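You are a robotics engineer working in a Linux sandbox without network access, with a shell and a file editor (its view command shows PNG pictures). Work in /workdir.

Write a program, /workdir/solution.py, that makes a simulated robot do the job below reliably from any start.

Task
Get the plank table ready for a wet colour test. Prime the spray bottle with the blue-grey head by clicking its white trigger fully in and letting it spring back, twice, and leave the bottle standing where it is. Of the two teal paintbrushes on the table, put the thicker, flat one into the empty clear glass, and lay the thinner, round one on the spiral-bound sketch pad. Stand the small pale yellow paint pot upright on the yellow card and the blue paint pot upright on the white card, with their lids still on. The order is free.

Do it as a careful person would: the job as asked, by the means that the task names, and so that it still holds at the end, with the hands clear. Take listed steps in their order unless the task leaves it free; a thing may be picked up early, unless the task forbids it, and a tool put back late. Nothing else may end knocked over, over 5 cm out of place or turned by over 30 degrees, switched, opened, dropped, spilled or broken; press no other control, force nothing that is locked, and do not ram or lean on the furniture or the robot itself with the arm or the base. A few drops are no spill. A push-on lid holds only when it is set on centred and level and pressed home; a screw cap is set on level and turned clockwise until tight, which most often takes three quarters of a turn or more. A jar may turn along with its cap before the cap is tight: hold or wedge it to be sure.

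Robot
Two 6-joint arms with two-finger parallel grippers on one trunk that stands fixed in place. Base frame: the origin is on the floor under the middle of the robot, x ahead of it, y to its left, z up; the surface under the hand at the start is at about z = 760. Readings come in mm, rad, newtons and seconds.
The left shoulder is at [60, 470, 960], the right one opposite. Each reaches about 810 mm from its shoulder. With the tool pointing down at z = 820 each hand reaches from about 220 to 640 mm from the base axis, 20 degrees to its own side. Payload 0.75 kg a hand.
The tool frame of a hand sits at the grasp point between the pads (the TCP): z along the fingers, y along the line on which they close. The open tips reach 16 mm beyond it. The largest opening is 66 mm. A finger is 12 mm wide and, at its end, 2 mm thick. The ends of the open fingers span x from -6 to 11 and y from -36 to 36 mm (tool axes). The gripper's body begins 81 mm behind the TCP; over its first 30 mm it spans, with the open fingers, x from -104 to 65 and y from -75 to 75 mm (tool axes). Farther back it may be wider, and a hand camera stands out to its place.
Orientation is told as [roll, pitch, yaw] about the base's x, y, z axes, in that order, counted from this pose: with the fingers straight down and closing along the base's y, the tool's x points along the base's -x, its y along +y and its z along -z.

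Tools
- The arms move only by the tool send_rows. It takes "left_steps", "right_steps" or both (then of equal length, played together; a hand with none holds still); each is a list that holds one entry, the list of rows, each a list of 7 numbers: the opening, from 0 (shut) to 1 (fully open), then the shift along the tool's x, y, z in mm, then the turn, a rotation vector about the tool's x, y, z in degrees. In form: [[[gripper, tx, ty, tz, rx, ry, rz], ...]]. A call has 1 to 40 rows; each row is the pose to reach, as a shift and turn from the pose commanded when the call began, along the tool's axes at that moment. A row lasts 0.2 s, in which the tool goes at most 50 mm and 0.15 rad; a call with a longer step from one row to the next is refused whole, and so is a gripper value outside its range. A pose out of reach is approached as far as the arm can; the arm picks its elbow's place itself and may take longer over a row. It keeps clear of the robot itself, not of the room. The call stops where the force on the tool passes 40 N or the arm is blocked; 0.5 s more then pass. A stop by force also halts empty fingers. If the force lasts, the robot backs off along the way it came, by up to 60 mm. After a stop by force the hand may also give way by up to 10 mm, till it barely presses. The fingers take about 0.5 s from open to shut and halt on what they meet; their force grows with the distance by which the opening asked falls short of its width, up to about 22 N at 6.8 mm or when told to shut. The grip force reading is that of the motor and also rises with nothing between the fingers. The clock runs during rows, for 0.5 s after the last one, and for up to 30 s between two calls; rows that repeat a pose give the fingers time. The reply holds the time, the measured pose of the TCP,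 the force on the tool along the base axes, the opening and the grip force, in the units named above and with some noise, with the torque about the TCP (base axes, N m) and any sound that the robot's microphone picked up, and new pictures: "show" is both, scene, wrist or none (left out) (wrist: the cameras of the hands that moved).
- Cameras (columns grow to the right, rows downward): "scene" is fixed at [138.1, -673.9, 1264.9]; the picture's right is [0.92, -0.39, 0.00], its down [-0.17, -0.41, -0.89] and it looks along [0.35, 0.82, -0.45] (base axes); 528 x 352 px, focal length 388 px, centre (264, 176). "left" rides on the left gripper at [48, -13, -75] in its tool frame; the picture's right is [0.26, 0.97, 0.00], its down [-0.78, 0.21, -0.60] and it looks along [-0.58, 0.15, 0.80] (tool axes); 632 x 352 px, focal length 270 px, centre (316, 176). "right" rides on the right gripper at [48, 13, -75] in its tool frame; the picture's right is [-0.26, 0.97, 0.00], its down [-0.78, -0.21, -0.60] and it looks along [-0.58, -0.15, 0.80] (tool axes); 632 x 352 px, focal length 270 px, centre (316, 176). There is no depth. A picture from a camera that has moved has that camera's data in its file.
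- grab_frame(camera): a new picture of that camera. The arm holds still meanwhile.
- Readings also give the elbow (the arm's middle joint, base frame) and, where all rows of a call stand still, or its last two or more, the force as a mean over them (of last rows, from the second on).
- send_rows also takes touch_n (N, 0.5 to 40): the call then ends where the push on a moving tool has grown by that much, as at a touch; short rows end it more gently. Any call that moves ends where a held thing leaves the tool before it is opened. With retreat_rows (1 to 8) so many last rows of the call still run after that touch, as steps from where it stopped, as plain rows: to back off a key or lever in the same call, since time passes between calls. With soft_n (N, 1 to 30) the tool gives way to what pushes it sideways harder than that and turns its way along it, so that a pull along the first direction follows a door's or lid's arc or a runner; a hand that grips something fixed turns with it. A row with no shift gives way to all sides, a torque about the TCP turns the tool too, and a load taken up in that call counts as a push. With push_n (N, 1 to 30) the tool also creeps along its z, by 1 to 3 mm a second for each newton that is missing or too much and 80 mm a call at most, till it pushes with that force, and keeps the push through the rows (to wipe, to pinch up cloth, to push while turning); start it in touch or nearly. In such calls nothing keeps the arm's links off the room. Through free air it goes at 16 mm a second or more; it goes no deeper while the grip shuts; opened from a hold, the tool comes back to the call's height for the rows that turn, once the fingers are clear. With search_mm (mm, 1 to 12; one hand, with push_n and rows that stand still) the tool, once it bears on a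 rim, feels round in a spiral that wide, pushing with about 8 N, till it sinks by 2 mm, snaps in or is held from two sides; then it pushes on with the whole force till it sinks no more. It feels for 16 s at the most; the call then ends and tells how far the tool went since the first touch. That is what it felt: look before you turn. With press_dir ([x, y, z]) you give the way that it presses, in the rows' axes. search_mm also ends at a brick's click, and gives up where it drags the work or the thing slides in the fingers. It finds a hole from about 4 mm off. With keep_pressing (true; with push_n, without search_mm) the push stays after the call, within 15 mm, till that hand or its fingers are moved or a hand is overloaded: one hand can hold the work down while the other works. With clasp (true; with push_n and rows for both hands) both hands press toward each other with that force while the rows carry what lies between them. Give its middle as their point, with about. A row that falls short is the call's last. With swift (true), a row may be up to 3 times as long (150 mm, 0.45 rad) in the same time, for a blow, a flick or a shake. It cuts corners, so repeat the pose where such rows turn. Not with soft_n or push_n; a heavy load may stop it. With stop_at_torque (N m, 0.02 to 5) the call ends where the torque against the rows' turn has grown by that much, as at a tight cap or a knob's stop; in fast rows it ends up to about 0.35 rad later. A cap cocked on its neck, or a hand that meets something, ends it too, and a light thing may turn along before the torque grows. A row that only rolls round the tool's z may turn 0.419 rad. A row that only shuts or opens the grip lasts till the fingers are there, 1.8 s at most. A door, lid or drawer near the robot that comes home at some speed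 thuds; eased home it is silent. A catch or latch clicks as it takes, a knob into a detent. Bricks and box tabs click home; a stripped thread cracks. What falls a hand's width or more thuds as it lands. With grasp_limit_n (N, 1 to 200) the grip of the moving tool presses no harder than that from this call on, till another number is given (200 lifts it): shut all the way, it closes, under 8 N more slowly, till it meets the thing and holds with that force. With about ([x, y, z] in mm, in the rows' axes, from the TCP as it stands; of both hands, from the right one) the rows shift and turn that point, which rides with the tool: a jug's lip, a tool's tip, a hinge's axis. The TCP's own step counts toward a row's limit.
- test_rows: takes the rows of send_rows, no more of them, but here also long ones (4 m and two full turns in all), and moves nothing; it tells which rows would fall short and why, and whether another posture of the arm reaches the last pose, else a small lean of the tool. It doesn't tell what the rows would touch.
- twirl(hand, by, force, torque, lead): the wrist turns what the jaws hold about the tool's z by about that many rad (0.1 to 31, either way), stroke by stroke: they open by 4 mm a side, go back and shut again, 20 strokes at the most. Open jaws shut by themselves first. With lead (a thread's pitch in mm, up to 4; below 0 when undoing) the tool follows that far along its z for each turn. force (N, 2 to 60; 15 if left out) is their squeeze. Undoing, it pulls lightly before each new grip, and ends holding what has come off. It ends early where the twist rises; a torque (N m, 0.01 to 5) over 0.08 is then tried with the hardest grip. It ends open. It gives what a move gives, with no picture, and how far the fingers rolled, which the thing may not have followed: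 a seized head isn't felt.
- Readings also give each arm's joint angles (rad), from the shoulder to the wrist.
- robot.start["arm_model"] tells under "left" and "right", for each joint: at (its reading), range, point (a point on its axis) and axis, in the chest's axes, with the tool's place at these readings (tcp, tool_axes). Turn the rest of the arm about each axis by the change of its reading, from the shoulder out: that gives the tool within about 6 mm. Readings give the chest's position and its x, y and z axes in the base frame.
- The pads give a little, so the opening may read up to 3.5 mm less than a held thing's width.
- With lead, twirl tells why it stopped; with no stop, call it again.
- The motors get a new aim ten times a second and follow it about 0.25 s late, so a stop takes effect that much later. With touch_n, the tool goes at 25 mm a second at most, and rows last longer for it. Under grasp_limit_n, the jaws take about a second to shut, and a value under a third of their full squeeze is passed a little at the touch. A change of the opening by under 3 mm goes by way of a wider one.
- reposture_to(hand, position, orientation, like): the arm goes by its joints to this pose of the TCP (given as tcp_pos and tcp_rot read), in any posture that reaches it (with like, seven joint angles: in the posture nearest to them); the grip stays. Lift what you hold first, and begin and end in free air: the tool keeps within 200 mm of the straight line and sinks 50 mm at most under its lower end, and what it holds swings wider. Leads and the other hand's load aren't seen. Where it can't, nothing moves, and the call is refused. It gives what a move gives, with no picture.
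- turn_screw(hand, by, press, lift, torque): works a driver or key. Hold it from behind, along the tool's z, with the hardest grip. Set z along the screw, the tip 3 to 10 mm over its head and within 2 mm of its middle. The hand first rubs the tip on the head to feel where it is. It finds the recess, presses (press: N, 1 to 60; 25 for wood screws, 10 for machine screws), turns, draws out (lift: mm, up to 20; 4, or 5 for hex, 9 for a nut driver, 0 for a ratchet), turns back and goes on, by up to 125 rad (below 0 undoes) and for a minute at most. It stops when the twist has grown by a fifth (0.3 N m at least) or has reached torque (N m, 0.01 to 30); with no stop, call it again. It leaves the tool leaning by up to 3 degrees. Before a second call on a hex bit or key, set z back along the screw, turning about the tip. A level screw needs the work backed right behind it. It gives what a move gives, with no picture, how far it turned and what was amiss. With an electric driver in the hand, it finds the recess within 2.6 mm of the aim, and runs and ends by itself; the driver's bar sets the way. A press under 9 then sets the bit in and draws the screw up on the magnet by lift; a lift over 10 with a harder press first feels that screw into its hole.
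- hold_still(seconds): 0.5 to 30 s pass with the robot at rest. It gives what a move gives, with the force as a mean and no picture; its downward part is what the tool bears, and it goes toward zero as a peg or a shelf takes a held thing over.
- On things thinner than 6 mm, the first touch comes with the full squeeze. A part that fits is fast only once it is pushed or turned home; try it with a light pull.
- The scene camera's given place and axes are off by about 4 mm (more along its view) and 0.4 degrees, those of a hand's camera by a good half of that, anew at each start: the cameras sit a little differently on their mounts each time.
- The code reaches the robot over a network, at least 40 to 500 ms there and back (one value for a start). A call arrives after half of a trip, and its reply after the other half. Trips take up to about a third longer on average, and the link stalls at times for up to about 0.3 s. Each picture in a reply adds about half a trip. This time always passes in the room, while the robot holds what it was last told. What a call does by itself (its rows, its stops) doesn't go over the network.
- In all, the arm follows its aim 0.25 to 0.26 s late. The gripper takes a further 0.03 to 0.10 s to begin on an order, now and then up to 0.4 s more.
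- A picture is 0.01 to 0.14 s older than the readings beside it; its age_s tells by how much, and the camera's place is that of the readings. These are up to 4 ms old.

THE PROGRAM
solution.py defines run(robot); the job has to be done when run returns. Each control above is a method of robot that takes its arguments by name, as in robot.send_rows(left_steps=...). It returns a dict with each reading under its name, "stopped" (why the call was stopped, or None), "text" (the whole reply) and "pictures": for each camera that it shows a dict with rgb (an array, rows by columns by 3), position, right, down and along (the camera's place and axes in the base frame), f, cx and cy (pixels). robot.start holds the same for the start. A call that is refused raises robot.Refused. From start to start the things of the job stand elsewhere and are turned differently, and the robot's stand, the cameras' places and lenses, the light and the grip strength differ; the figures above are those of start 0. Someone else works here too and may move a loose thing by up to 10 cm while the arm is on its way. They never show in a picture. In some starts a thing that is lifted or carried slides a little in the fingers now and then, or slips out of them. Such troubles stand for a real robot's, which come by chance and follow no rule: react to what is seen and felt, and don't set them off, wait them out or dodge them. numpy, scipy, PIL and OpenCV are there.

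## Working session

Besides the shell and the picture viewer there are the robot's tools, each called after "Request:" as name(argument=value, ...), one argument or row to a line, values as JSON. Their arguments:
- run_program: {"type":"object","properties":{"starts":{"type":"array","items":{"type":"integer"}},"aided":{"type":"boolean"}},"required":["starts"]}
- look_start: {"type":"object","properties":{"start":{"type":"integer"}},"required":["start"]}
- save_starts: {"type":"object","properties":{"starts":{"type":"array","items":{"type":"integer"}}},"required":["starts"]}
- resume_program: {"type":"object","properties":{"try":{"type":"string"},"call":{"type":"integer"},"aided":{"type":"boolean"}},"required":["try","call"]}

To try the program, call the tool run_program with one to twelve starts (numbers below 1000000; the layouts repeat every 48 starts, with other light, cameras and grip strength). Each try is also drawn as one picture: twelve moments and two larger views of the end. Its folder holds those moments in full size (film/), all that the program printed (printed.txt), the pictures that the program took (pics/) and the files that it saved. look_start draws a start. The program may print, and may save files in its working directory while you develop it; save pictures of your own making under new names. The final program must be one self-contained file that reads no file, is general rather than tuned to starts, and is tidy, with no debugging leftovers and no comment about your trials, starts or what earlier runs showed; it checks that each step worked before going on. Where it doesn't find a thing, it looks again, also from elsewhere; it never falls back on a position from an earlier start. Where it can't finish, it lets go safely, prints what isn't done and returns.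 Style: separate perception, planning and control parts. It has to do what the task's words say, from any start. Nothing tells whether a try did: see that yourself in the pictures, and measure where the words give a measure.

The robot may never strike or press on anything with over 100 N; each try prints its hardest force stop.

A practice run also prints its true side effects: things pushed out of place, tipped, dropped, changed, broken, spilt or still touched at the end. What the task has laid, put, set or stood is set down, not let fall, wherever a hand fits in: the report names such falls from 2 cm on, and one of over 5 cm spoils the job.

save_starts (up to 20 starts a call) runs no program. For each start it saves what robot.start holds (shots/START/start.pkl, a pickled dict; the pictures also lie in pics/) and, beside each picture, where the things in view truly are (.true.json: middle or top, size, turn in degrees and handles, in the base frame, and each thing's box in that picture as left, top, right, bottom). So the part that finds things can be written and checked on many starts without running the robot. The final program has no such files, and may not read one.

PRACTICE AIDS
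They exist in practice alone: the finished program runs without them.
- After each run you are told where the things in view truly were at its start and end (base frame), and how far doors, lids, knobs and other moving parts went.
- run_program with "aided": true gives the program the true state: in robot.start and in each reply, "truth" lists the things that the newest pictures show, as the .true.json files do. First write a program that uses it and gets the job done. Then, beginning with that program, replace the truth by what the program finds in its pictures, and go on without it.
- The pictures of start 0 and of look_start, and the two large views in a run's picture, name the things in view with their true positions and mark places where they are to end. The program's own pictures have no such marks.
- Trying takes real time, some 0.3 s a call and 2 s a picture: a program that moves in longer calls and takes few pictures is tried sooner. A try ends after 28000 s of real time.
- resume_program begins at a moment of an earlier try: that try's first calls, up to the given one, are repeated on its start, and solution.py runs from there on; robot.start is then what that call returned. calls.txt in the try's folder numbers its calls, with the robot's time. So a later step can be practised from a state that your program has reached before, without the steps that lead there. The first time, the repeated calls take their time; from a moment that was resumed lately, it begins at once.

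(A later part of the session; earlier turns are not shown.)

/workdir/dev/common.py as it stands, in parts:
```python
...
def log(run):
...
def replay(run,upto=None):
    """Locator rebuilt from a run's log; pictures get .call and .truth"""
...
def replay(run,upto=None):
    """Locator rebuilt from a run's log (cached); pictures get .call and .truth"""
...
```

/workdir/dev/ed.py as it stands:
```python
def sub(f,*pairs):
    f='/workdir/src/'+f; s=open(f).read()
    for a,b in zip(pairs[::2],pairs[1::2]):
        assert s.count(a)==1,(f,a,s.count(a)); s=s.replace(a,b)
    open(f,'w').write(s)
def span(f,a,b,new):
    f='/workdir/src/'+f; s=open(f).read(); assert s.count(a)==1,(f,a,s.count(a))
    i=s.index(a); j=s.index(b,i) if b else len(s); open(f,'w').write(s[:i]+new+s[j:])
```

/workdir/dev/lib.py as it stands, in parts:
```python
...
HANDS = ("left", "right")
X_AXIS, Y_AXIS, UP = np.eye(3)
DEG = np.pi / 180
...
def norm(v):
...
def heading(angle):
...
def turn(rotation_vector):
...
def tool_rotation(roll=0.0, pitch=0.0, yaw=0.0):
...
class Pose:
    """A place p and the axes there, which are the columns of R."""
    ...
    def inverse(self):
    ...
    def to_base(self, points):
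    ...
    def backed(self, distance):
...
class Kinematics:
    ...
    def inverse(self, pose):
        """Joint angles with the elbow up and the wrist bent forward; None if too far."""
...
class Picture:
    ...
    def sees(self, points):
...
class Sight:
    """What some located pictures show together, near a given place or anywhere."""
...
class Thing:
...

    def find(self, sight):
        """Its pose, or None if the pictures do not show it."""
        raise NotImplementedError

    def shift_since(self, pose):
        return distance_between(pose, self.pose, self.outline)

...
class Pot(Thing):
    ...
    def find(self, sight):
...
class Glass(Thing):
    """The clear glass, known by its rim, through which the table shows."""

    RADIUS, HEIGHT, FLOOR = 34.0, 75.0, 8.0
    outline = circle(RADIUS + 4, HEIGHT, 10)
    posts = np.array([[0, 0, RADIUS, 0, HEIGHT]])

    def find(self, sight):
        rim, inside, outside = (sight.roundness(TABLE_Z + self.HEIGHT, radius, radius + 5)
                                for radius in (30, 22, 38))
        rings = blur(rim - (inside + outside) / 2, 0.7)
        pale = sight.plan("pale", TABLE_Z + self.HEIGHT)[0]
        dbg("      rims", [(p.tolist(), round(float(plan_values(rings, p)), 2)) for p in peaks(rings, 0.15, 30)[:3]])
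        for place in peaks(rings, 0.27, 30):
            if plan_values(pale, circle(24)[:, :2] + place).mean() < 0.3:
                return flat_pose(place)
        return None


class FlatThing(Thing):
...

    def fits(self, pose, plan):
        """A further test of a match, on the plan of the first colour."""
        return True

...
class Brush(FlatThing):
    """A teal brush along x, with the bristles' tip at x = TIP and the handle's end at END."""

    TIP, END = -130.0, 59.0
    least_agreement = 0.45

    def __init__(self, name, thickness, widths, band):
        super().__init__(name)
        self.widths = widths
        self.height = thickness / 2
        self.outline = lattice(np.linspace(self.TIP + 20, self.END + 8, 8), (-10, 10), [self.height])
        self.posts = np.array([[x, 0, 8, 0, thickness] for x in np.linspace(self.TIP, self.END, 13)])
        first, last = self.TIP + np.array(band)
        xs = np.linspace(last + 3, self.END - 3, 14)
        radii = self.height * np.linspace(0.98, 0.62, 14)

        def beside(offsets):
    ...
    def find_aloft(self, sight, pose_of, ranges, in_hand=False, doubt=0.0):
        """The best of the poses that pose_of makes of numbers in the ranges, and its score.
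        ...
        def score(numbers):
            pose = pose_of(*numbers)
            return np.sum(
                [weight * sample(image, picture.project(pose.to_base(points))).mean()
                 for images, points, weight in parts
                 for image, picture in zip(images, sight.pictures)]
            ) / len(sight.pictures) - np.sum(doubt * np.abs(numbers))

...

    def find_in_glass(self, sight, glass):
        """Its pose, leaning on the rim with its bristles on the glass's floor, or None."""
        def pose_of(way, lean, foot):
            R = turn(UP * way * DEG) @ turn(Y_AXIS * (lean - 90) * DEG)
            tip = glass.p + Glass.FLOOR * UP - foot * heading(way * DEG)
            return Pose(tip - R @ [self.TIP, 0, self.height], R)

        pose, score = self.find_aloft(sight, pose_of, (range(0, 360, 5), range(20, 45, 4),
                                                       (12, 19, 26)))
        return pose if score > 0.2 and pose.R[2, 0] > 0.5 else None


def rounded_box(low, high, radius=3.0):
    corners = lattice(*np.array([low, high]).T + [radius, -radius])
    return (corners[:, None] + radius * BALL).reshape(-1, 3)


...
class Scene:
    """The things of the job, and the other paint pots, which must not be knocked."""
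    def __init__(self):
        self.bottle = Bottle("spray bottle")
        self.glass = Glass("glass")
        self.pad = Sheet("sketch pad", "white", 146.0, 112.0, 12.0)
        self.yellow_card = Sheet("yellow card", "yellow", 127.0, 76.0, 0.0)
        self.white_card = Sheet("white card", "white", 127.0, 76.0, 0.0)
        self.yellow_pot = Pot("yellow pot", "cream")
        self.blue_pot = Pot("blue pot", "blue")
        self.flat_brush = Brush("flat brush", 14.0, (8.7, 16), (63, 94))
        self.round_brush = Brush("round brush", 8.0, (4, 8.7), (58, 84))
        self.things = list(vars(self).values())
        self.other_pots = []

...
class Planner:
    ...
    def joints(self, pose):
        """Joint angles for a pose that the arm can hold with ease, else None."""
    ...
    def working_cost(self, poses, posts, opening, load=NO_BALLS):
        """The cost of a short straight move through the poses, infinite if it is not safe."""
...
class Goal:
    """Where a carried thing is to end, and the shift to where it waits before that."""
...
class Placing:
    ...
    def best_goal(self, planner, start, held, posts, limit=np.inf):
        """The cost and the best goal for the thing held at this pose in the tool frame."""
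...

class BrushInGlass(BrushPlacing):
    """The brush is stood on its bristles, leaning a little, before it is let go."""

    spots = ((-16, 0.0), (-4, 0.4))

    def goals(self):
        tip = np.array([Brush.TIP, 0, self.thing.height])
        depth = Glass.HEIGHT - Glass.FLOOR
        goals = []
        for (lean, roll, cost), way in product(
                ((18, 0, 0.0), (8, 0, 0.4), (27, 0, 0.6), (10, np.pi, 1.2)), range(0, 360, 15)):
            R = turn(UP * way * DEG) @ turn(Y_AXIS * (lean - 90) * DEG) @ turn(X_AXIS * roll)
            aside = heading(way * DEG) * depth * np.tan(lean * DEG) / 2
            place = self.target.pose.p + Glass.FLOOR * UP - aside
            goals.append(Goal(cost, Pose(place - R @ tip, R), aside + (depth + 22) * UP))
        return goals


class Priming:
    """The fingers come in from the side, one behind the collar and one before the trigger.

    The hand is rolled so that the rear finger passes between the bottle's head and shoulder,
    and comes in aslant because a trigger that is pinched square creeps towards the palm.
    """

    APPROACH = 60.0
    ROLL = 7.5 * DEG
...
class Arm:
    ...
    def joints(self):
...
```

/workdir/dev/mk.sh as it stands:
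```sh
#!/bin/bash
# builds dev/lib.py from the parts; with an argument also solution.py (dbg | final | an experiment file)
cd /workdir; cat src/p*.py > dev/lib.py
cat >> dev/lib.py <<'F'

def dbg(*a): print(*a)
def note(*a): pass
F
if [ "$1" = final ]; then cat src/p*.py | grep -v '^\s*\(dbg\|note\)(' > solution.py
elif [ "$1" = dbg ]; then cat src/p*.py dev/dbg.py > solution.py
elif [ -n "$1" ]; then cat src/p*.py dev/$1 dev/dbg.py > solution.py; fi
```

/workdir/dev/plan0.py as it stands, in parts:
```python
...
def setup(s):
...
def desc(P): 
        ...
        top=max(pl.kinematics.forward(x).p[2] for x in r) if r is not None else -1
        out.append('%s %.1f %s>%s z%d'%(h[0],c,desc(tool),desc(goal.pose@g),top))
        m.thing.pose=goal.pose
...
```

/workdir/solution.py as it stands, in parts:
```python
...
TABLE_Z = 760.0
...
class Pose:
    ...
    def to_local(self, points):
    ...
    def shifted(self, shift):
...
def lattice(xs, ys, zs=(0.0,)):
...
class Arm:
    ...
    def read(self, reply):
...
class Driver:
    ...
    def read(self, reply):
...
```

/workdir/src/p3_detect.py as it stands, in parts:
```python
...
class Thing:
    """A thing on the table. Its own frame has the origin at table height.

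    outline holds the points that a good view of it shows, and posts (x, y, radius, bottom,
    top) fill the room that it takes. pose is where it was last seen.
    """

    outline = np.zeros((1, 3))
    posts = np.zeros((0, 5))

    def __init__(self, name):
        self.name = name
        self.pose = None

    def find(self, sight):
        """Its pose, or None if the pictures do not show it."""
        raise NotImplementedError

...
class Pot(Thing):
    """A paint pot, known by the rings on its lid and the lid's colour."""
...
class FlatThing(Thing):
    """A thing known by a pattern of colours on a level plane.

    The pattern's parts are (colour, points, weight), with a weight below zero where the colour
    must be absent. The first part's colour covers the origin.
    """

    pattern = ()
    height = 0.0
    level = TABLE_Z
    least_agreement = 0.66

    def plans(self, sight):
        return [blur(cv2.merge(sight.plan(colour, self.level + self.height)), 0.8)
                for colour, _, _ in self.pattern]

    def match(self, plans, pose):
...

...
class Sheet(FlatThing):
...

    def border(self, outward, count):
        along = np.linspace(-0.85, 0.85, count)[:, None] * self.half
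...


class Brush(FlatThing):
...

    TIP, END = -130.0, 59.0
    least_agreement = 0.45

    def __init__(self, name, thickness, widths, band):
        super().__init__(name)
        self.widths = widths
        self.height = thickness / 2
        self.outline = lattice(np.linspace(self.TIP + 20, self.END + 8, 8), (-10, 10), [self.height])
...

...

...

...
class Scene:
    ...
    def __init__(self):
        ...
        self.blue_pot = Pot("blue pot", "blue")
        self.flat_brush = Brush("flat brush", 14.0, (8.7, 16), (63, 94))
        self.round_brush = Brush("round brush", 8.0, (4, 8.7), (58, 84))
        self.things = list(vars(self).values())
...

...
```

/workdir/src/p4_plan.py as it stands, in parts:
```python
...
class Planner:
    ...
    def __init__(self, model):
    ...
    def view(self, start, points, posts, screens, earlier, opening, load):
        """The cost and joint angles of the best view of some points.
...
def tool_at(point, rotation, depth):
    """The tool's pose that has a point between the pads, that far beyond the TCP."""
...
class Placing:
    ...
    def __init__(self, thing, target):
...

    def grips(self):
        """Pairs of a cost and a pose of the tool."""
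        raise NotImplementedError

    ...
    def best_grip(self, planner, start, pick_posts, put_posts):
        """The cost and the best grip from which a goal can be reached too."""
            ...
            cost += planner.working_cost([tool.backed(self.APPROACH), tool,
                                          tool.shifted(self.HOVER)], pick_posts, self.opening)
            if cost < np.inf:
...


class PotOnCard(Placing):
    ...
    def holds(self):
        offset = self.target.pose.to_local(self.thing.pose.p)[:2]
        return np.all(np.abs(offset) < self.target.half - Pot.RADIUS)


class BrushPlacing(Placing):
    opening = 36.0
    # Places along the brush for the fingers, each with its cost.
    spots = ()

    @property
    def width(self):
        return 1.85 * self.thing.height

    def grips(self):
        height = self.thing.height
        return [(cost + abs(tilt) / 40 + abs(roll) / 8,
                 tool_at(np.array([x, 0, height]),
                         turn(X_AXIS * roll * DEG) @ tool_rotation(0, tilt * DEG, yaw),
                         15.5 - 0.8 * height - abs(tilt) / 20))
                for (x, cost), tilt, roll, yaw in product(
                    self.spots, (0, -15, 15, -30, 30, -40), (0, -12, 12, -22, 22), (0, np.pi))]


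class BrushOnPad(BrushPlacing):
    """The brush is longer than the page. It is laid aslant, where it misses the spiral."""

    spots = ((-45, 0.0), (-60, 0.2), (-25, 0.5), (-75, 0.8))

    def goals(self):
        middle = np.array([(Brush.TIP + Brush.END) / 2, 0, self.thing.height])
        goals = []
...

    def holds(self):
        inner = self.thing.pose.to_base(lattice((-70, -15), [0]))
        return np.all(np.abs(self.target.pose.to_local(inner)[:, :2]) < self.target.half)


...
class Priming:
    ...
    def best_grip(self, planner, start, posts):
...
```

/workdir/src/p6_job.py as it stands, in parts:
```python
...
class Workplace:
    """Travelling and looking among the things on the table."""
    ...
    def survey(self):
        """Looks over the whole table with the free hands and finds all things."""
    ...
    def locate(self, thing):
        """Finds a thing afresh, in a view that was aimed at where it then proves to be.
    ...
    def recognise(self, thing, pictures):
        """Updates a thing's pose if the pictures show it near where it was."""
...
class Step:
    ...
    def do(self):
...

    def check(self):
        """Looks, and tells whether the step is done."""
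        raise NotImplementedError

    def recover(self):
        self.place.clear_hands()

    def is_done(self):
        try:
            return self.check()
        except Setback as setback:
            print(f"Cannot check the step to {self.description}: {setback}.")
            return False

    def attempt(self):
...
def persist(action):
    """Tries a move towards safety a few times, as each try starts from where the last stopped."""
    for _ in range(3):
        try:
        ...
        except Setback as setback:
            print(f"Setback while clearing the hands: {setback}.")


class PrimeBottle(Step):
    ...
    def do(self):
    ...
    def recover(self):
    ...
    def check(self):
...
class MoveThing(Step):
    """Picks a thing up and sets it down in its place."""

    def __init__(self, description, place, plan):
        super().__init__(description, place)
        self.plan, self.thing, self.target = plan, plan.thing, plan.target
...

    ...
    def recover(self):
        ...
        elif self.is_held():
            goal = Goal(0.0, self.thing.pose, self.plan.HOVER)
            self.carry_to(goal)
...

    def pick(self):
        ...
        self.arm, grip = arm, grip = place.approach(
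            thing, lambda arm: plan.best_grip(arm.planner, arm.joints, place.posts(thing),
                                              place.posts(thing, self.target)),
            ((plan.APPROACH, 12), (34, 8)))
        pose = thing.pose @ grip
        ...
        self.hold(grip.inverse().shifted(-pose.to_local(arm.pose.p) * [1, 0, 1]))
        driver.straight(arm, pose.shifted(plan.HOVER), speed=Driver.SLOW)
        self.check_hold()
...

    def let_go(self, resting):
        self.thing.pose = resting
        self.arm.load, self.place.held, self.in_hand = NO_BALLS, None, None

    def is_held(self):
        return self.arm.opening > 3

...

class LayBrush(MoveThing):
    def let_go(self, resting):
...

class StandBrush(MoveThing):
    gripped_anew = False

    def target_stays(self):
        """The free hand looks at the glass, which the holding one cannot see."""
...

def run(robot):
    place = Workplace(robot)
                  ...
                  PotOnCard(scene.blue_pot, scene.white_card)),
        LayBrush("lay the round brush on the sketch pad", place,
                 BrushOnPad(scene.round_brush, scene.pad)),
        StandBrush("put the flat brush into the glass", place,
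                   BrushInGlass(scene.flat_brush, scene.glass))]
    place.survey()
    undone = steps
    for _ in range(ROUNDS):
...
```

```bash
cd /workdir/dev; cat > e1.py <<'F'
from ed import *
span('p3_detect.py','    def find_in_glass(self, sight, glass):','def rounded_box','''    def find_in_glass(self, sight, glass):
        """Its pose, leaning on the rim with its bristles at the far wall, or None."""
        def pose_of(way, lean, aside):
            R = turn(UP * way * DEG) @ turn(Y_AXIS * (lean - 90) * DEG)
            on_rim = Glass.INNER_RADIUS - self.height / np.cos(lean * DEG)
            inside = min((Glass.HEIGHT - Glass.FLOOR) / np.cos(lean * DEG),
                         (on_rim + Glass.INNER_RADIUS - 5) / np.sin(lean * DEG))
            rest = glass.p + Glass.HEIGHT * UP + on_rim * heading(way * DEG) + aside * R[:, 1]
            return Pose(rest - R @ [self.TIP + inside, 0, self.height], R)

        pose, score = self.find_aloft(
            sight, pose_of, (range(0, 360, 4), range(26, 63, 4), (-5, 0, 5)), doubt=(0, 0, 0.002))
        return pose if score > 0.28 else None


''')
sub('p3_detect.py','RADIUS, HEIGHT, FLOOR = 34.0, 75.0, 8.0','RADIUS, INNER_RADIUS, HEIGHT, FLOOR = 34.0, 31.5, 75.0, 8.0',
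'np.sum(doubt * np.abs(numbers))','np.sum(np.abs(numbers) * doubt)',
'''    least_agreement = 0.45

''','''    least_agreement = 0.45
    # The glass in or near which it was let go.
    holder = None

''',
'''    def fits(self, pose, plan):
        """Tells the brushes''','''    def find(self, sight):
        standing = self.holder and self.find_in_glass(sight, self.holder.pose)
        return standing or super().find(sight)

    def fits(self, pose, plan):
        """Tells the brushes''')
span('p4_plan.py','class BrushInGlass','class Priming','''class BrushInGlass(BrushPlacing):
    """The brush is stood on its bristles and let go near the lean at which it rests, since one
    that tips over farther may lever its bristles up the wall."""

    spots = ((-16, 0.0), (-4, 0.4))
    MOST_LEAN = 44 * DEG

    def goals(self):
        tip = np.array([Brush.TIP, 0, self.thing.height])
        depth = Glass.HEIGHT - Glass.FLOOR
        goals = []
        for (lean, roll, cost), way in product(
                ((30, 0, 0.0), (24, 0, 1.0), (15, 0, 2.0), (12, np.pi, 3.0)), range(0, 360, 15)):
            R = turn(UP * way * DEG) @ turn(Y_AXIS * (lean - 90) * DEG) @ turn(X_AXIS * roll)
            aside = heading(way * DEG) * (depth * np.tan(lean * DEG) / 2 + 1.5)
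            place = self.target.pose.p + Glass.FLOOR * UP - aside
            goals.append(Goal(cost, Pose(place - R @ tip, R), aside + (depth + 22) * UP))
        return goals

    def holds(self):
        return self.thing.pose.R[2, 0] > np.cos(self.MOST_LEAN)


''')
F
python e1.py; ./mk.sh; cat > tipfit2.py <<'F'
import sys
from common import *
import lib
from lib import *
lib.dbg=lambda *a:None
for run in sys.argv[1:]:
    loc,L,N=replay(run)
    goals=[n for n in N if n[1]=='goal' and n[2]=='flat brush']
    g=Pose(**goals[-1][4]); last=goals[-1][0]
    after=[p for p in loc.pictures if p.call>last]
    sc=Scene(); br=sc.flat_brush
    before=[p for p in loc.pictures if p.call<last and p.sees(g.to_base(Glass.outline)).all()]
    out=[]
    for P in [after[:2],after[-2:],after[:1],after[1:2],after[-1:],after[-2:-1]]+[[p] for p in before[:8]]:
        lib.dbg=lambda *a:out.append('%.0f/%.0f:%.2f'%(a[1][0],a[1][1],a[2]))
        br.find_in_glass(Sight(P,loc.table,g.p),g)
    print(run,*out[:6],'| empty',*[o.split(':')[1] for o in out[6:]])
F
python tipfit2.py 020_start15 020_start12 020_start17 020_start22 020_start23 020_start24 2>&1 | cut -c1-220; sed -i "s/out.append('%s %.1f %s>%s z%d'%(h\[0\],c,desc(tool),desc(goal.pose@g),top))/out.append('%s %.1f %s>%s z%d L%d'%(h[0],c,desc(tool),desc(goal.pose@g),top,round(np.arccos(goal.pose.R[2,0])\/DEG)))/" plan0.py; python plan0.py | awk -F'|' '{print substr($1,1,3), $5}' | paste - - - 
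```

```text
020_start15 284/49:0.54 284/49:0.63 284/49:0.60 285/46:0.56 285/50:0.64 282/48:0.61 | empty 0.01 0.03 0.01 -0.15 -0.03 -0.03 -0.08 -0.13
020_start12 269/36:0.45 270/36:0.51 268/36:0.47 270/36:0.45 266/36:0.52 266/32:0.48 | empty -0.25 -0.19 -0.21 -0.27 -0.06 -0.17
020_start17 303/36:0.52 298/34:0.52 302/36:0.58 300/37:0.47 299/36:0.51 297/34:0.64 | empty 0.02 -0.09 -0.02 0.01 0.01 -0.02 -0.01 -0.19
020_start22 283/36:0.55 284/36:0.54 284/36:0.57 278/36:0.56 280/36:0.55 284/36:0.57 | empty -0.18 -0.19 -0.17 -0.26 -0.21 -0.18 -0.11
020_start23 278/36:0.56 278/36:0.54 276/34:0.65 276/36:0.54 268/34:0.55 277/36:0.57 | empty -0.22 -0.31 -0.09 -0.29 -0.17 -0.04
020_start24 299/36:0.45 300/36:0.41 297/37:0.40 300/36:0.52 275/38:0.42 300/36:0.53 | empty -0.19 0.25 0.18 -0.03 -0.12 0.26 0.14
0 3  l 2.6 t0/a0>t59/a-90 z1088 L30	1 1  l 0.9 t0/a0>t59/a-75 z972 L30	2 2  l 1.3 t0/a0>t59/a-59 z992 L30
3 1  l 1.0 t0/a0>t59/a-75 z991 L30	4 1  l 0.9 t0/a0>t59/a-75 z990 L30	5 1  l 0.7 t0/a0>t59/a-75 z991 L30
6 2  l 1.1 t0/a0>t59/a-59 z992 L30	7 2  l 2.5 t0/a0>t59/a-45 z990 L30	8 1  l 1.8 t14/a-31>t74/a-90 z987 L30
9 1  l 1.0 t0/a0>t59/a29 z1021 L30	10   l 1.7 t0/a0>t59/a-45 z992 L30	11   l 1.4 t0/a0>t59/a14 z992 L30
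12   l 0.6 t0/a0>t59/a-90 z984 L30	13   l 1.7 t14/a85>t45/a-75 z996 L30	14   l 2.1 t0/a0>t59/a-75 z1033 L30
15   l 3.8 t19/a53>t45/a-58 z996 L30	16   l 3.4 t0/a0>t66/a-59 z981 L24	17   l 1.2 t0/a0>t59/a-59 z987 L30
18   l 1.0 t0/a0>t59/a-59 z992 L30	19   l 1.1 t0/a0>t59/a-75 z990 L30	20   l 1.4 t0/a0>t59/a-75 z971 L30
21   l 0.7 t0/a0>t59/a-59 z986 L30	22   l 0.6 t0/a0>t59/a-75 z986 L30	23   l 0.9 t0/a0>t59/a-75 z990 L30
24   l 3.1 t0/a0>t66/a-59 z998 L24	25   l 4.5 t14/a-82>t74/a-45 z1001 L30	26   l 0.7 t0/a0>t59/a-75 z1084 L30
27   l 1.0 t0/a0>t59/a14 z971 L30	28   l 2.2 t14/a5>t74/a-75 z991 L30	29   l 2.1 t0/a0>t59/a-45 z991 L30
30   l 1.4 t0/a0>t59/a-59 z988 L30	31   l 1.2 t0/a0>t59/a-59 z992 L30	32   l 1.5 t0/a0>t59/a-75 z992 L30
33   l 3.1 t11/a-84>t60/a-88 z990 L30	34   l 1.6 t0/a0>t59/a0 z988 L30	35   l 1.1 t0/a0>t59/a-59 z991 L30
36   l 1.7 t14/a36>t74/a14 z1000 L30	37   l 0.8 t0/a0>t59/a44 z986 L30	38   l 1.2 t0/a0>t59/a-75 z1027 L30
39   l 3.8 t0/a0>t75/a-59 z981 L15		
```

```bash
cd /workdir/dev; cat > e2.py <<'F'
from ed import *
sub('p3_detect.py','return pose if score > 0.28 else None','return pose if score > 0.32 else None',
'''    top) fill the room that it takes. pose is where it was last seen.
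    """

    outline = np.zeros((1, 3))
    posts = np.zeros((0, 5))
''','''    top) fill the room that it takes. pose is where it was last seen, and support what it lay
    on there, if not on the table.
    """

    outline = np.zeros((1, 3))
    posts = np.zeros((0, 5))
    support = None
''',
'''    height = 0.0
    level = TABLE_Z
    least_agreement = 0.66

''','''    height = 0.0
    least_agreement = 0.66

    @property
    def level(self):
        return TABLE_Z + (self.support.height if self.support else 0.0)

''',
'''    def border(self, outward, count):''','''    def covers(self, points, margin=0.0):
        """Whether all the points are over the sheet, that far from its edge."""
        return bool(self.pose and np.all(
            np.abs(self.pose.to_local(points)[..., :2]) < self.half - margin))

    def border(self, outward, count):''',
'''    TIP, END = -130.0, 59.0
''','''    TIP, MIDDLE, END = -130.0, -35.5, 59.0
''',
'''    def __init__(self, name, thickness, widths, band):
        super().__init__(name)
        self.widths = widths
''','''    def __init__(self, name, thickness, widths, band, pad):
        super().__init__(name)
        self.widths, self.pad = widths, pad
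''',
'''        standing = self.holder and self.find_in_glass(sight, self.holder.pose)
        return standing or super().find(sight)
''','''        """It may stand in the glass, or lie on the table or on the pad."""
        pose = self.holder and self.find_in_glass(sight, self.holder.pose)
        if pose is None:
            self.support = self.support_at(self.pose)
            pose = super().find(sight)
            if pose and self.support_at(pose) is not self.support:
                self.support = self.support_at(pose)
                pose = super().find(sight)
        return pose

    def support_at(self, pose):
        return self.pad if pose and self.pad.covers(pose.to_base(self.MIDDLE * X_AXIS)) else None
''',
'(8.7, 16), (63, 94))','(8.7, 16), (63, 94), self.pad)','(4, 8.7), (58, 84))','(4, 8.7), (58, 84), self.pad)')
sub('p4_plan.py','''    def grips(self):
        """Pairs of a cost''','''    @property
    def lift(self):
        """The shift that takes the thing clear of where it is."""
        return self.HOVER

    def grips(self):
        """Pairs of a cost''',
'tool.shifted(self.HOVER)], pick_posts','tool.shifted(self.lift)], pick_posts',
'''        offset = self.target.pose.to_local(self.thing.pose.p)[:2]
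        return np.all(np.abs(offset) < self.target.half - Pot.RADIUS)
''','''        return self.target.covers(self.thing.pose.p, Pot.RADIUS)
''',
'np.array([(Brush.TIP + Brush.END) / 2, 0, self.thing.height])','np.array([Brush.MIDDLE, 0, self.thing.height])',
'''        inner = self.thing.pose.to_base(lattice((-70, -15), [0]))
        return np.all(np.abs(self.target.pose.to_local(inner)[:, :2]) < self.target.half)
''','''        return self.target.covers(self.thing.pose.to_base(lattice((-70, -15), [0])))
''',
'''    MOST_LEAN = 44 * DEG

''','''    MOST_LEAN = 44 * DEG

    @property
    def lift(self):
        along = self.thing.pose.R[:, 0]
        return Glass.HEIGHT * UP + 25 * along if along[2] > 0.3 else self.HOVER

''',
'''    def goals(self):
        raise NotImplementedError
''','''    def goals(self):
        raise NotImplementedError

    def holds(self):
        """Whether the thing, as last seen, is in its place."""
        raise NotImplementedError
''')
span('p6_job.py','''    def check(self):
        place = self.place
        if self.thing.pose is None''','    def recover(self):\n        """Puts','''    def check(self):
        place, things = self.place, (self.target, self.thing)
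        if any(thing.pose is None for thing in things):
            return False
        points = np.vstack([thing.pose.to_base(thing.outline) for thing in things])
        pictures = []
        for _ in range(self.CHECKING_VIEWS):
            pictures.append(place.view(points, things, pictures))
        for thing in things:
            if not place.recognise(thing, pictures):
                place.locate(thing)
        return self.plan.holds()

''')
span('p6_job.py','''class LayBrush''','class StandBrush','')
span('p6_job.py','''    def check(self):
        place, brush, glass''','def run(robot)','''    def let_go(self, resting):
        self.thing.holder = self.target
        super().let_go(resting)


''')
sub('p6_job.py','''    """Picks a thing up and sets it down in its place."""
''','''    """Picks a thing up and sets it down in its place."""

    CHECKING_VIEWS = 1
''','''    gripped_anew = False

    def target''','''    CHECKING_VIEWS = 2
    gripped_anew = False

    def target''',
'Goal(0.0, self.thing.pose, self.plan.HOVER)','Goal(0.0, self.thing.pose, self.plan.lift)',
'pose.shifted(plan.HOVER)','pose.shifted(plan.lift)',
'''            thing, lambda arm: plan.best_grip(arm.planner, arm.joints, place.posts(thing),
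                                              place.posts(thing, self.target)),''',
'''            thing, lambda arm: plan.best_grip(
                arm.planner, arm.joints, place.posts(thing, thing.support),
                place.posts(thing, self.target)),''',
'''        LayBrush("lay the round brush on the sketch pad", place,
                 BrushOnPad''','''        MoveThing("lay the round brush on the sketch pad", place,
                  BrushOnPad''',
'    place.survey()\n    undone','    persist(place.survey)\n    undone',
'''    """Tries a move towards safety a few times, as each try starts from where the last stopped."""''',
'''    """Tries an action a few times, as each try starts from where the last one stopped."""''',
'Setback while clearing the hands: {setback}.','Setback: {setback}.')
F
python e2.py; ./mk.sh dbg; cat > x_perch.py <<'F'


# ---- experiment: leaves the brush perched first ----
def run(robot):
    place = Workplace(robot); scene = place.scene
    plan = BrushInGlass(scene.flat_brush, scene.glass)
    step = StandBrush("put the flat brush into the glass", place, plan)
    place.survey()
    def goals():
        out = []
        for way in range(0, 360, 15):
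            lean = 49
            R = turn(UP * way * DEG) @ turn(Y_AXIS * (lean - 90) * DEG)
            tip = scene.glass.pose.p + 36 * UP - 25 * heading(way * DEG)
            out.append(Goal(0, Pose(tip - R @ [Brush.TIP, 0, 7], R), 25 * heading(way * DEG) + 62 * UP))
        return out
    plan.goals = goals
    step.do()
    del plan.goals
    print('first check', step.check(), np.arccos(scene.flat_brush.pose.R[2, 0]) / DEG)
    step.attempt()
    print('second check', step.check(), np.arccos(scene.flat_brush.pose.R[2, 0]) / DEG)
    place.rest(place.arms[0])
F
./mk.sh x_perch.py; python -c "import ast;ast.parse(open('../solution.py').read())"
```

```text
(no output)
```

Request:
run_program(
  starts=[15,24],
)

```text
start 15: the program ran to its end; ended at 76 s after 33 calls; force stops 1, the hardest at 40 N; side effects: none; picture: runs/021_start15/film.png
truly, at the start (base frame, mm): spray bottle trigger middle [485.0, 78.0, 928.0], turned to -0.0 degrees (shut 0.0, open 20.0); flat paintbrush middle [580.0, 264.0, 767.0], turned -89.0 degrees; mixing glass middle [649.0, 280.0, 797.0], turned -52.0 degrees; round paintbrush middle [506.0, -225.0, 764.0], turned -68.0 degrees; sketch pad middle [655.0, -120.0, 769.0], turned 180.0 degrees; paint pot middle [450.0, 200.0, 770.0], turned 90.0 degrees; painting card middle [390.0, 180.0, 760.0], turned 90.0 degrees; paint pot middle [470.0, -90.0, 770.0], turned 90.0 degrees; painting card middle [390.0, -100.0, 760.0], turned 90.0 degrees; paint pot lid middle [470.0, -90.0, 781.0], turned 90.0 degrees; water spray bottle middle [485.0, 51.0, 864.0], turned 90.0 degrees; paint pot lid middle [420.0, -315.0, 781.0], turned -69.0 degrees; paint pot middle [420.0, -315.0, 770.0], turned -69.0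 degrees; paint pot lid middle [450.0, 200.0, 781.0], turned 90.0 degrees; paint pot lid middle [455.0, -380.0, 781.0], turned -136.0 degrees; paint pot middle [455.0, -380.0, 770.0], turned -136.0 degrees
truly, at the end (base frame, mm): spray bottle trigger middle [485.0, 78.0, 928.0], turned to -0.0 degrees (shut 0.0, open 20.0); flat paintbrush middle [580.0, 264.0, 767.0], turned -89.0 degrees; mixing glass middle [649.0, 280.0, 797.0], turned -52.0 degrees; round paintbrush middle [506.0, -225.0, 764.0], turned -68.0 degrees; sketch pad middle [655.0, -120.0, 769.0], turned 180.0 degrees; paint pot middle [450.0, 200.0, 770.0], turned 90.0 degrees; painting card middle [390.0, 180.0, 760.0], turned 90.0 degrees; paint pot middle [470.0, -90.0, 770.0], turned 90.0 degrees; painting card middle [390.0, -100.0, 760.0], turned 90.0 degrees; paint pot lid middle [450.0, 200.0, 781.0], turned 90.0 degrees; water spray bottle middle [485.0, 51.0, 864.0], turned 90.0 degrees; paint pot lid middle [450.0, -500.0, 781.0], turned 90.0 degrees; paint pot lid middle [425.0, -440.0, 781.0], turned 157.0 degrees; coloured pencil middle [821.0, 70.0, 764.0], turned 180.0 degrees; coloured pencil middle [811.0, 49.0, 764.0], turned -178.0 degrees; ink pad middle [415.0, -595.0, 766.0], turned 94.0 degrees
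truly, parts that move: spray bottle trigger turns from 0 (shut) to 20 (open) degrees: -0 at the start, -0 to -0 on the way, -0 at the end; top page turns from 0 (shut) to 182 (open) degrees: -0 at the start, -0 to -0 on the way, -0 at the end
 line 1591, in set_opening
    self.send({arm: [arm.commanded] * (rows + 1)}, grips + [goal], grasp_limit_n=squeeze)
    ~~~~~~~~~^^^^^^^^^^^^^^^^^^^^^^^^^^^^^^^^^^^^^^^^^^^^^^^^^^^^^^^^^^^^^^^^^^^^^^^^^^^^
  File "solution.py", line 1561, in send
    raise Setback(f"a move was stopped: {stopped}")
<run_path>.Setback: a move was stopped: stopped in row 2 (left hand): the force on the tool passed its limit at 40 N (the readings are from after the stop); the commanded pose is now the measured one

cpu 25.0

start 24: the program ran to its end; ended at 23 s after 20 calls; force stops 0; side effects: none; picture: runs/021_start24/film.png
truly, at the start (base frame, mm): spray bottle trigger middle [485.0, -22.0, 928.0], turned to -0.0 degrees (shut 0.0, open 20.0); flat paintbrush middle [418.0, 211.0, 767.0], turned -32.0 degrees; mixing glass middle [615.0, 28.0, 797.0], turned 111.0 degrees; round paintbrush middle [395.0, -303.0, 764.0], turned 153.0 degrees; sketch pad middle [642.0, -248.0, 769.0], turned -83.0 degrees; paint pot middle [450.0, 100.0, 770.0], turned 90.0 degrees; painting card middle [390.0, 80.0, 760.0], turned 90.0 degrees; paint pot middle [470.0, -190.0, 770.0], turned 90.0 degrees; painting card middle [385.0, -142.0, 760.0], turned 81.0 degrees; paint pot lid middle [450.0, 100.0, 781.0], turned 90.0 degrees; water spray bottle middle [485.0, -49.0, 864.0], turned 90.0 degrees; paint pot lid middle [470.0, -190.0, 781.0], turned 90.0 degrees; paint pot lid middle [420.0, -415.0, 781.0], turned -69.0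 degrees; paint pot middle [420.0, -415.0, 770.0], turned -69.0 degrees; paint pot lid middle [455.0, -480.0, 781.0], turned -136.0 degrees; paint pot middle [455.0, -480.0, 770.0], turned -136.0 degrees
truly, at the end (base frame, mm): spray bottle trigger middle [485.0, -22.0, 928.0], turned to -0.0 degrees (shut 0.0, open 20.0); flat paintbrush middle [418.0, 211.0, 767.0], turned -32.0 degrees; mixing glass middle [615.0, 28.0, 797.0], turned 111.0 degrees; round paintbrush middle [395.0, -303.0, 764.0], turned 153.0 degrees; sketch pad middle [642.0, -248.0, 769.0], turned -83.0 degrees; paint pot middle [450.0, 100.0, 770.0], turned 90.0 degrees; painting card middle [390.0, 80.0, 760.0], turned 90.0 degrees; paint pot middle [470.0, -190.0, 770.0], turned 90.0 degrees; painting card middle [385.0, -142.0, 760.0], turned 81.0 degrees; paint pot lid middle [420.0, -415.0, 781.0], turned -69.0 degrees; paint pot lid middle [470.0, -190.0, 781.0], turned 90.0 degrees; paint pot middle [420.0, -415.0, 770.0], turned -69.0 degrees; paint pot lid middle [455.0, -480.0, 781.0], turned -136.0 degrees; paint pot middle [455.0, -480.0, 770.0], turned -136.0 degrees; water spray bottle middle [485.0, -49.0, 864.0], turned 90.0 degrees; paint pot lid middle [450.0, 100.0, 781.0], turned 90.0 degrees
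truly, parts that move: spray bottle trigger turns from 0 (shut) to 20 (open) degrees: -0 at the start, -0 to -0 on the way, -0 at the end; top page turns from 0 (shut) to 182 (open) degrees: -0 at the start, -0 to -0 on the way, -0 at the end
^^^^^^^^^^^^^^^^^^^^^^^^
            arm.planner, arm.joints, place.posts(thing, thing.support),
            ^^^^^^^^^^^^^^^^^^^^^^^^^^^^^^^^^^^^^^^^^^^^^^^^^^^^^^^^^^^
            place.posts(thing, self.target)),
            ^^^^^^^^^^^^^^^^^^^^^^^^^^^^^^^^^
        ((plan.APPROACH, 12), (34, 8)))
        ^^^^^^^^^^^^^^^^^^^^^^^^^^^^^^^
  File "solution.py", line 1742, in approach
    raise Setback(f"no hand can work on the {thing.name}")
<run_path>.Setback: no hand can work on the flat brush

cpu 24.4
```

```bash
cd /workdir/dev; grep -v '      flat' ../runs/021_start15/dbg.txt | tail -14 | cut -c1-200; python -c "
from common import *
L,N=log('021_start15')
for i in range(26,len(L)):
    r=L[i][2]; print(i,L[i][0],r.get('left_force'),r.get('left_tcp_pos'),r.get('left_opening'),r.get('left_joint angles'))
L,N=log('020_start15')
for i in range(118,126):
    r=L[i][2]; print(i,L[i][0],r.get('left_force'),r.get('left_tcp_pos'),r.get('left_opening'),r.get('left_joint angles'))
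import glob
for run in sorted(glob.glob('../runs/020_*')):
    L,N=log(run.split('/')[-1]); out=[]
    for n,kw,r in L:
        for h in ('left','right'):
            if n=='send_rows' and h+'_steps' in kw: out.append((round(float(np.linalg.norm(r[h+'_force']))),round(r[h+'_tcp_pos'][2]),round(r[h+'_opening'])))
    print(run,sorted(out)[::-1][:7])
"
```

```text
[20] survey [('spray bottle', [482.0, 42.0, 760.0]), ('glass', [646.0, 286.0, 760.0]), ('sketch pad', [653.0, -111.0, 760.0]), ('yellow card', [387.0, 184.0, 760.0]), ('white card', [389.0, -96.0, 760
[20] approach flat brush left 4.5
[21]   move right [ 341.  -520.3 1050.9] err [ 1.  -0.3  0.9] open 65.9
[23]   move left [548.4 217.7 839.9] err [ 0.3 -2.1  1.4] open 66.0
[24]   look left True [ 0.9  0.4  0.1 -0.1 -0.1  0.1]
[24]   found flat brush (array([576.5, 240.5, 760. ]), -89, 'moved', array([-0.5,  6.5,  0. ]))
[25]   move left [560.8 233.4 806.5] err [ 0.1 -2.1  0.3] open 66.0
[26]   look left True [ 0.9  0.2  0.2 -0.  -0.1 -0. ]
[26]   found flat brush (array([576.2, 241.8, 760. ]), -89, 'moved', array([-0.2,  1.2,  0. ]))
[28]   move left [568.6 244.9 782.5] err [-2.2  0.5  2.2] open 36.6
[29]   move left [570.6 244.6 782.6] err [-0.2  0.2  2.3] open 36.6
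[30]   move left [571.5 244.3 782.5] err [ 0.6 -0.1  2.2] open 36.7
[31]   move left [572.4 244.  782.1] err [-0.2 -1.7  6.4] open 37.0
[32] !! t=75.4 stopped=stopped in row 2 (left hand): the force on the tool passed its limit at 40 N (the readings are from after the stop); the commanded pose is now the measured one heard=None
26 grab_frame None None None None
27 send_rows [-2.4, 1.7, 3.6] [561.7, 223.7, 807.5] 35.8 [0.6, 0.78, 0.0, 1.295, -0.522, 0.93, 2.464]
28 send_rows [-20.6, 11.3, 9.5] [568.8, 234.6, 784.1] 36.6 [0.576, 0.829, 0.0, 1.285, -0.538, 0.901, 2.464]
29 send_rows [-22.3, 11.9, 13.2] [570.8, 234.3, 784.2] 36.6 [0.576, 0.836, 0.0, 1.272, -0.538, 0.904, 2.463]
30 send_rows [-10.8, 3.1, 15.3] [571.7, 234.0, 784.1] 36.7 [0.574, 0.84, 0.0, 1.264, -0.531, 0.909, 2.454]
31 send_rows [-18.0, 5.7, 22.1] [572.6, 233.7, 783.8] 37.0 [0.574, 0.841, 0.0, 1.264, -0.534, 0.904, 2.454]
32 send_rows [7.3, -3.9, -0.4] [576.7, 233.3, 786.4] 34.2 [0.571, 0.84, 0.0, 1.258, -0.541, 0.897, 2.463]
33 reposture_to [4.5, -3.4, 7.7] [575.2, 233.5, 784.1] 34.2 [0.572, 0.841, 0.0, 1.264, -0.541, 0.894, 2.466]
118 send_rows [5.2, -3.0, 5.3] [568.3, 227.6, 808.8] 66.0 [0.557, 0.88, 0.0, 1.058, -0.346, 1.173, 2.26]
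119 grab_frame None None None None
120 send_rows [-7.9, 3.4, 3.0] [567.2, 228.9, 806.8] 35.9 [0.555, 0.883, 0.0, 1.056, -0.346, 1.178, 2.26]
121 send_rows [-11.5, 6.5, 5.3] [572.1, 235.6, 781.9] 35.9 [0.539, 0.927, 0.0, 1.058, -0.349, 1.131, 2.26]
122 send_rows [-9.9, 5.0, 3.2] [574.6, 234.5, 782.0] 35.9 [0.538, 0.929, 0.0, 1.058, -0.351, 1.117, 2.257]
123 send_rows [-9.9, 3.7, 6.6] [575.9, 235.1, 781.6] 36.0 [0.538, 0.929, 0.0, 1.056, -0.356, 1.114, 2.258]
124 send_rows [-19.2, 11.7, 3.7] [577.1, 235.7, 779.4] 10.4 [0.536, 0.935, 0.0, 1.051, -0.354, 1.112, 2.258]
125 send_rows [0.7, -0.2, -8.0] [575.3, 235.7, 808.1] 10.4 [0.534, 0.885, 0.0, 1.047, -0.337, 1.168, 2.236]
../runs/020_start12 [(34, 822, 5), (32, 860, 36), (30, 988, 66), (28, 1071, 66), (28, 1020, 66), (28, 850, 66), (27, 1036, 66)]
../runs/020_start15 [(31, 1002, 66), (28, 848, 66), (28, 790, 7), (27, 852, 36), (26, 1037, 66), (26, 1001, 10), (26, 921, 66)]
../runs/020_start17 [(29, 1035, 66), (29, 852, 66), (29, 851, 66), (28, 852, 36), (28, 835, 7), (27, 1016, 66), (26, 1023, 66)]
../runs/020_start22 [(28, 1105, 65), (28, 1036, 66), (27, 1021, 66), (27, 919, 66), (26, 986, 66), (26, 851, 36), (25, 1070, 66)]
../runs/020_start23 [(30, 857, 66), (28, 1033, 66), (28, 924, 66), (28, 900, 66), (28, 858, 37), (27, 821, 7), (27, 812, 40)]
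../runs/020_start24 [(27, 857, 66), (27, 856, 36), (26, 927, 66), (26, 834, 7), (26, 787, 7), (25, 1029, 66), (25, 1019, 66)]
```

```bash
cd /workdir/dev; cat > e3.py <<'F'
from ed import *
span('p4_plan.py','class BrushPlacing','class BrushOnPad','''class BrushPlacing(Placing):
    # Places along the brush for the fingers, each with its cost.
    spots = ()

    def __init__(self, thing, target):
        super().__init__(thing, target)
        self.width = 1.85 * thing.height
        self.opening = self.width + 17

    def grips(self):
        """The finger tips come down to the table; in a rolled hand the lower one bears on it."""
        height, grips = self.thing.height, []
        for (x, cost), tilt, roll, yaw in product(
                self.spots, (0, -15, 15, -30, 30, -40), (0, -12, 12, -22, 22), (0, np.pi)):
            rotation = turn(X_AXIS * roll * DEG) @ tool_rotation(0, tilt * DEG, yaw)
            dip = max(0, self.opening / 2 * abs(rotation[2, 1]) - 3)
            depth = 15.5 - 0.8 * height - abs(tilt) / 20 + dip
            grips.append((cost + abs(tilt) / 40 + abs(roll) / 8,
                          tool_at(np.array([x, 0, height]), rotation, depth)))
        return grips


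''')
F
python e3.py; ./mk.sh x_perch.py; python - <<'F'
import numpy as np
# tip height over the table for tilts: tips at z=16, x -6..11 about the point (2.5,0,depth)
for h in (4,7):
  for tilt in (0,15,30,40):
    d=15.5-0.8*h-tilt/20; t=np.radians(tilt)
    print(h,tilt,'beyond axis',round(16-d,1),'lowest corner',round(h-(16-d)*np.cos(t)-6*np.sin(t),1))
F
```

```text
4 0 beyond axis 3.7 lowest corner 0.3
4 15 beyond axis 4.4 lowest corner -1.9
4 30 beyond axis 5.2 lowest corner -3.5
4 40 beyond axis 5.7 lowest corner -4.2
7 0 beyond axis 6.1 lowest corner 0.9
7 15 beyond axis 6.9 lowest corner -1.2
7 30 beyond axis 7.6 lowest corner -2.6
7 40 beyond axis 8.1 lowest corner -3.1
```

```bash
cd /workdir/dev; cat > e3.py <<'F'
from ed import *
span('p4_plan.py','        """The finger tips come down','class BrushOnPad','''        """The finger tips reach past the brush's axis, but bear only lightly on the table."""
        height, grips = self.thing.height, []
        for (x, cost), tilt, roll, yaw in product(
                self.spots, (0, -15, 15, -30, 30, -40), (0, -12, 12, -22, 22), (0, np.pi)):
            rotation = turn(X_AXIS * roll * DEG) @ tool_rotation(0, tilt * DEG, yaw)
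            along, across, down = np.abs(rotation[2])
            past = min(0.8 * height + 0.5 + abs(tilt) / 20,
                       (height + 3.5 - 6 * along - self.opening / 2 * across) / down)
            grips.append((cost + abs(tilt) / 40 + abs(roll) / 8,
                          tool_at(np.array([x, 0, height]), rotation, 16 - past)))
        return grips


''')
F
python e3.py; ./mk.sh x_perch.py
```

```text
(no output)
```

Request:
run_program(
  starts=[15,22],
)

```text
start 15: the program ran to its end; ended at 297 s after 98 calls; force stops 0; side effects: none; picture: runs/022_start15/film.png
truly, at the start (base frame, mm): spray bottle trigger middle [485.0, 78.0, 928.0], turned to -0.0 degrees (shut 0.0, open 20.0); flat paintbrush middle [580.0, 264.0, 767.0], turned -89.0 degrees; mixing glass middle [649.0, 280.0, 797.0], turned -52.0 degrees; round paintbrush middle [506.0, -225.0, 764.0], turned -68.0 degrees; sketch pad middle [655.0, -120.0, 769.0], turned 180.0 degrees; paint pot middle [450.0, 200.0, 770.0], turned 90.0 degrees; painting card middle [390.0, 180.0, 760.0], turned 90.0 degrees; paint pot middle [470.0, -90.0, 770.0], turned 90.0 degrees; painting card middle [390.0, -100.0, 760.0], turned 90.0 degrees; paint pot lid middle [470.0, -90.0, 781.0], turned 90.0 degrees; water spray bottle middle [485.0, 51.0, 864.0], turned 90.0 degrees; paint pot lid middle [420.0, -315.0, 781.0], turned -69.0 degrees; paint pot middle [420.0, -315.0, 770.0], turned -69.0 degrees; paint pot lid middle [450.0, 200.0, 781.0], turned 90.0 degrees; paint pot lid middle [455.0, -380.0, 781.0], turned -136.0 degrees; paint pot middle [455.0, -380.0, 770.0], turned -136.0 degrees
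truly, at the end (base frame, mm): spray bottle trigger middle [485.0, 78.0, 928.0], turned to -0.0 degrees (shut 0.0, open 20.0); flat paintbrush middle [642.0, 250.0, 848.0], turned -105.0 degrees; mixing glass middle [649.0, 280.0, 797.0], turned -52.0 degrees; round paintbrush middle [506.0, -225.0, 764.0], turned -68.0 degrees; sketch pad middle [655.0, -120.0, 769.0], turned 180.0 degrees; paint pot middle [450.0, 200.0, 770.0], turned 90.0 degrees; painting card middle [390.0, 180.0, 760.0], turned 90.0 degrees; paint pot middle [470.0, -90.0, 770.0], turned 90.0 degrees; painting card middle [390.0, -100.0, 760.0], turned 90.0 degrees; paint pot lid middle [450.0, -500.0, 781.0], turned 90.0 degrees; paint pot lid middle [425.0, -440.0, 781.0], turned 157.0 degrees; ink pad middle [415.0, -595.0, 766.0], turned 94.0 degrees; paint pot middle [425.0, -440.0, 770.0], turned 157.0 degrees; paint pot lid middle [455.0, -380.0, 781.0], turned -136.0 degrees; paint pot middle [455.0, -380.0, 770.0], turned -136.0 degrees; paint pot lid middle [420.0, -315.0, 781.0], turned -69.0 degrees
truly, parts that move: spray bottle trigger turns from 0 (shut) to 20 (open) degrees: -0 at the start, -0 to -0 on the way, -0 at the end; top page turns from 0 (shut) to 182 (open) degrees: -0 at the start, -0 to -0 on the way, -0 at the end; sharpener crank turns from 0 (shut) to 360 (open) degrees: 0 at the start, 0 to 0 on the way, 0 at the end
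first check False 90.0
second check True 37.750000000000014
cpu 51.2

start 22: the program ran to its end; ended at 198 s after 65 calls; force stops 0; side effects: none; picture: runs/022_start22/film.png
truly, at the start (base frame, mm): spray bottle trigger middle [485.0, 28.0, 928.0], turned to -0.0 degrees (shut 0.0, open 20.0); flat paintbrush middle [442.0, 259.0, 767.0], turned -146.0 degrees; mixing glass middle [602.0, 185.0, 797.0], turned -22.0 degrees; round paintbrush middle [477.0, -275.0, 764.0], turned 98.0 degrees; sketch pad middle [630.0, -120.0, 769.0], turned -10.0 degrees; paint pot middle [450.0, 150.0, 770.0], turned 90.0 degrees; painting card middle [372.0, 125.0, 760.0], turned -93.0 degrees; paint pot middle [470.0, -140.0, 770.0], turned 90.0 degrees; painting card middle [390.0, -150.0, 760.0], turned 90.0 degrees; water spray bottle middle [485.0, 1.0, 864.0], turned 90.0 degrees; paint pot lid middle [470.0, -140.0, 781.0], turned 90.0 degrees; paint pot lid middle [450.0, 150.0, 781.0], turned 90.0 degrees; paint pot lid middle [420.0, -365.0, 781.0], turned -69.0 degrees; paint pot middle [420.0, -365.0, 770.0], turned -69.0 degrees
truly, at the end (base frame, mm): spray bottle trigger middle [485.0, 28.0, 928.0], turned to -0.0 degrees (shut 0.0, open 20.0); flat paintbrush middle [664.0, 75.0, 767.0], turned -60.0 degrees; mixing glass middle [602.0, 185.0, 797.0], turned -22.0 degrees; round paintbrush middle [477.0, -275.0, 764.0], turned 98.0 degrees; sketch pad middle [630.0, -120.0, 769.0], turned -10.0 degrees; paint pot middle [450.0, 150.0, 770.0], turned 90.0 degrees; painting card middle [372.0, 125.0, 760.0], turned -93.0 degrees; paint pot middle [470.0, -140.0, 770.0], turned 90.0 degrees; painting card middle [390.0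, -150.0, 760.0], turned 90.0 degrees; paint pot lid middle [425.0, -490.0, 781.0], turned 157.0 degrees; paint pot lid middle [450.0, -550.0, 781.0], turned 90.0 degrees; paint pot middle [425.0, -490.0, 770.0], turned 157.0 degrees; paint pot middle [450.0, -550.0, 770.0], turned 90.0 degrees; paint pot lid middle [455.0, -430.0, 781.0], turned -136.0 degrees; paint pot middle [455.0, -430.0, 770.0], turned -136.0 degrees; ink pad middle [415.0, -645.0, 766.0], turned 94.0 degrees
truly, parts that move: spray bottle trigger turns from 0 (shut) to 20 (open) degrees: -0 at the start, -0 to -0 on the way, -0 at the end; top page turns from 0 (shut) to 182 (open) degrees: -0 at the start, -0 to -0 on the way, -0 at the end
first check False 90.0
Setback in the step to put the flat brush into the glass: no hand can work on the flat brush.
Setback in the step to put the flat brush into the glass: no hand can work on the flat brush.
Setback in the step to put the flat brush into the glass: no hand can work on the flat brush.
Setback in the step to put the flat brush into the glass: no hand can work on the flat brush.
second check False 90.0
cpu 43.1
```

```bash
cd /workdir/dev; grep -v '      flat\|  move' ../runs/022_start22/dbg.txt | tail -22 | cut -c1-330; cat > t5.py <<'F'
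from plan0 import *
sc,PL=setup(22)
b=sc.flat_brush; R=turn(UP*-60*DEG); b.pose=Pose(np.array([664,75,760.])+35.5*R[:,0],R)
m=BrushInGlass(b,sc.glass)
for h in HANDS:
    pl=PL[h]; n=0; reach=0
    for c,g in m.grips():
        t=b.pose@g; ps=[t.backed(70),t,t.shifted(m.lift)]
        if all(pl.joints(p) is not None for p in ps):
            reach+=1; w=pl.working_cost(ps,posts(sc,b),m.opening)
            if w<np.inf: n+=1; print(h,desc(t),round(c+w,1),m.best_goal(pl,pl.joints(t),g.inverse(),posts(sc,b,sc.glass))[0])
    print(h,reach,n,b.pose.p,pl.kinematics.shoulder,pl.kinematics.upper+pl.kinematics.fore,pl.kinematics.hand)
F
python t5.py | tail -20
```

```text
[55] view ['glass', 'flat brush'] left 2.1
[58]   look left True [ 1.3  1.1  0.2  0.1 -0.2  0.1]
[58]       rims [([605.0, 188.0], 0.45), ([680.0, 158.0], 0.17), ([610.0, 123.0], 0.16)]
[58]   found glass (array([605., 188., 760.]), 0, 'moved', array([0., 1., 0.]))
[58]       aloft [217.5  65.8   3.8] -0.18
[58]   found flat brush (array([685.8,  46.2, 760. ]), -60, 'moved', array([  40.9,  -73.5, -116. ]))
[58] ===== put the flat brush into the glass
[58] SETBACK no hand can work on the flat brush
[58] ===== put the flat brush into the glass
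[58] SETBACK no hand can work on the flat brush
[58] ===== put the flat brush into the glass
[58] SETBACK no hand can work on the flat brush
[58] ===== put the flat brush into the glass
[58] SETBACK no hand can work on the flat brush
[58] view ['glass', 'flat brush'] left 2.0
[61]   look left True [ 0.2 -1.3  0.7 -0.  -0.2 -0. ]
[61] view ['glass', 'flat brush'] left 2.7
[63]   look left True [ 0.3 -0.1  0.5 -0.  -0.1 -0.1]
[63]       rims [([605.0, 188.0], 0.51)]
[63]   found glass (array([605., 188., 760.]), 0, 'moved', array([0., 0., 0.]))
[63]       aloft [211.2  50.    0. ] -0.14
[63]   found flat brush (array([686.,  46., 760.]), -60, 'moved', array([ 0.2, -0.2,  0. ]))
left 0 0 [681.8  44.3 760. ] [ 60. 470. 960.] 605.8810157759297 199.81574012074222
right 0 0 [681.8  44.3 760. ] [  60. -470.  960.] 605.9084650405264 199.81526468215583
```

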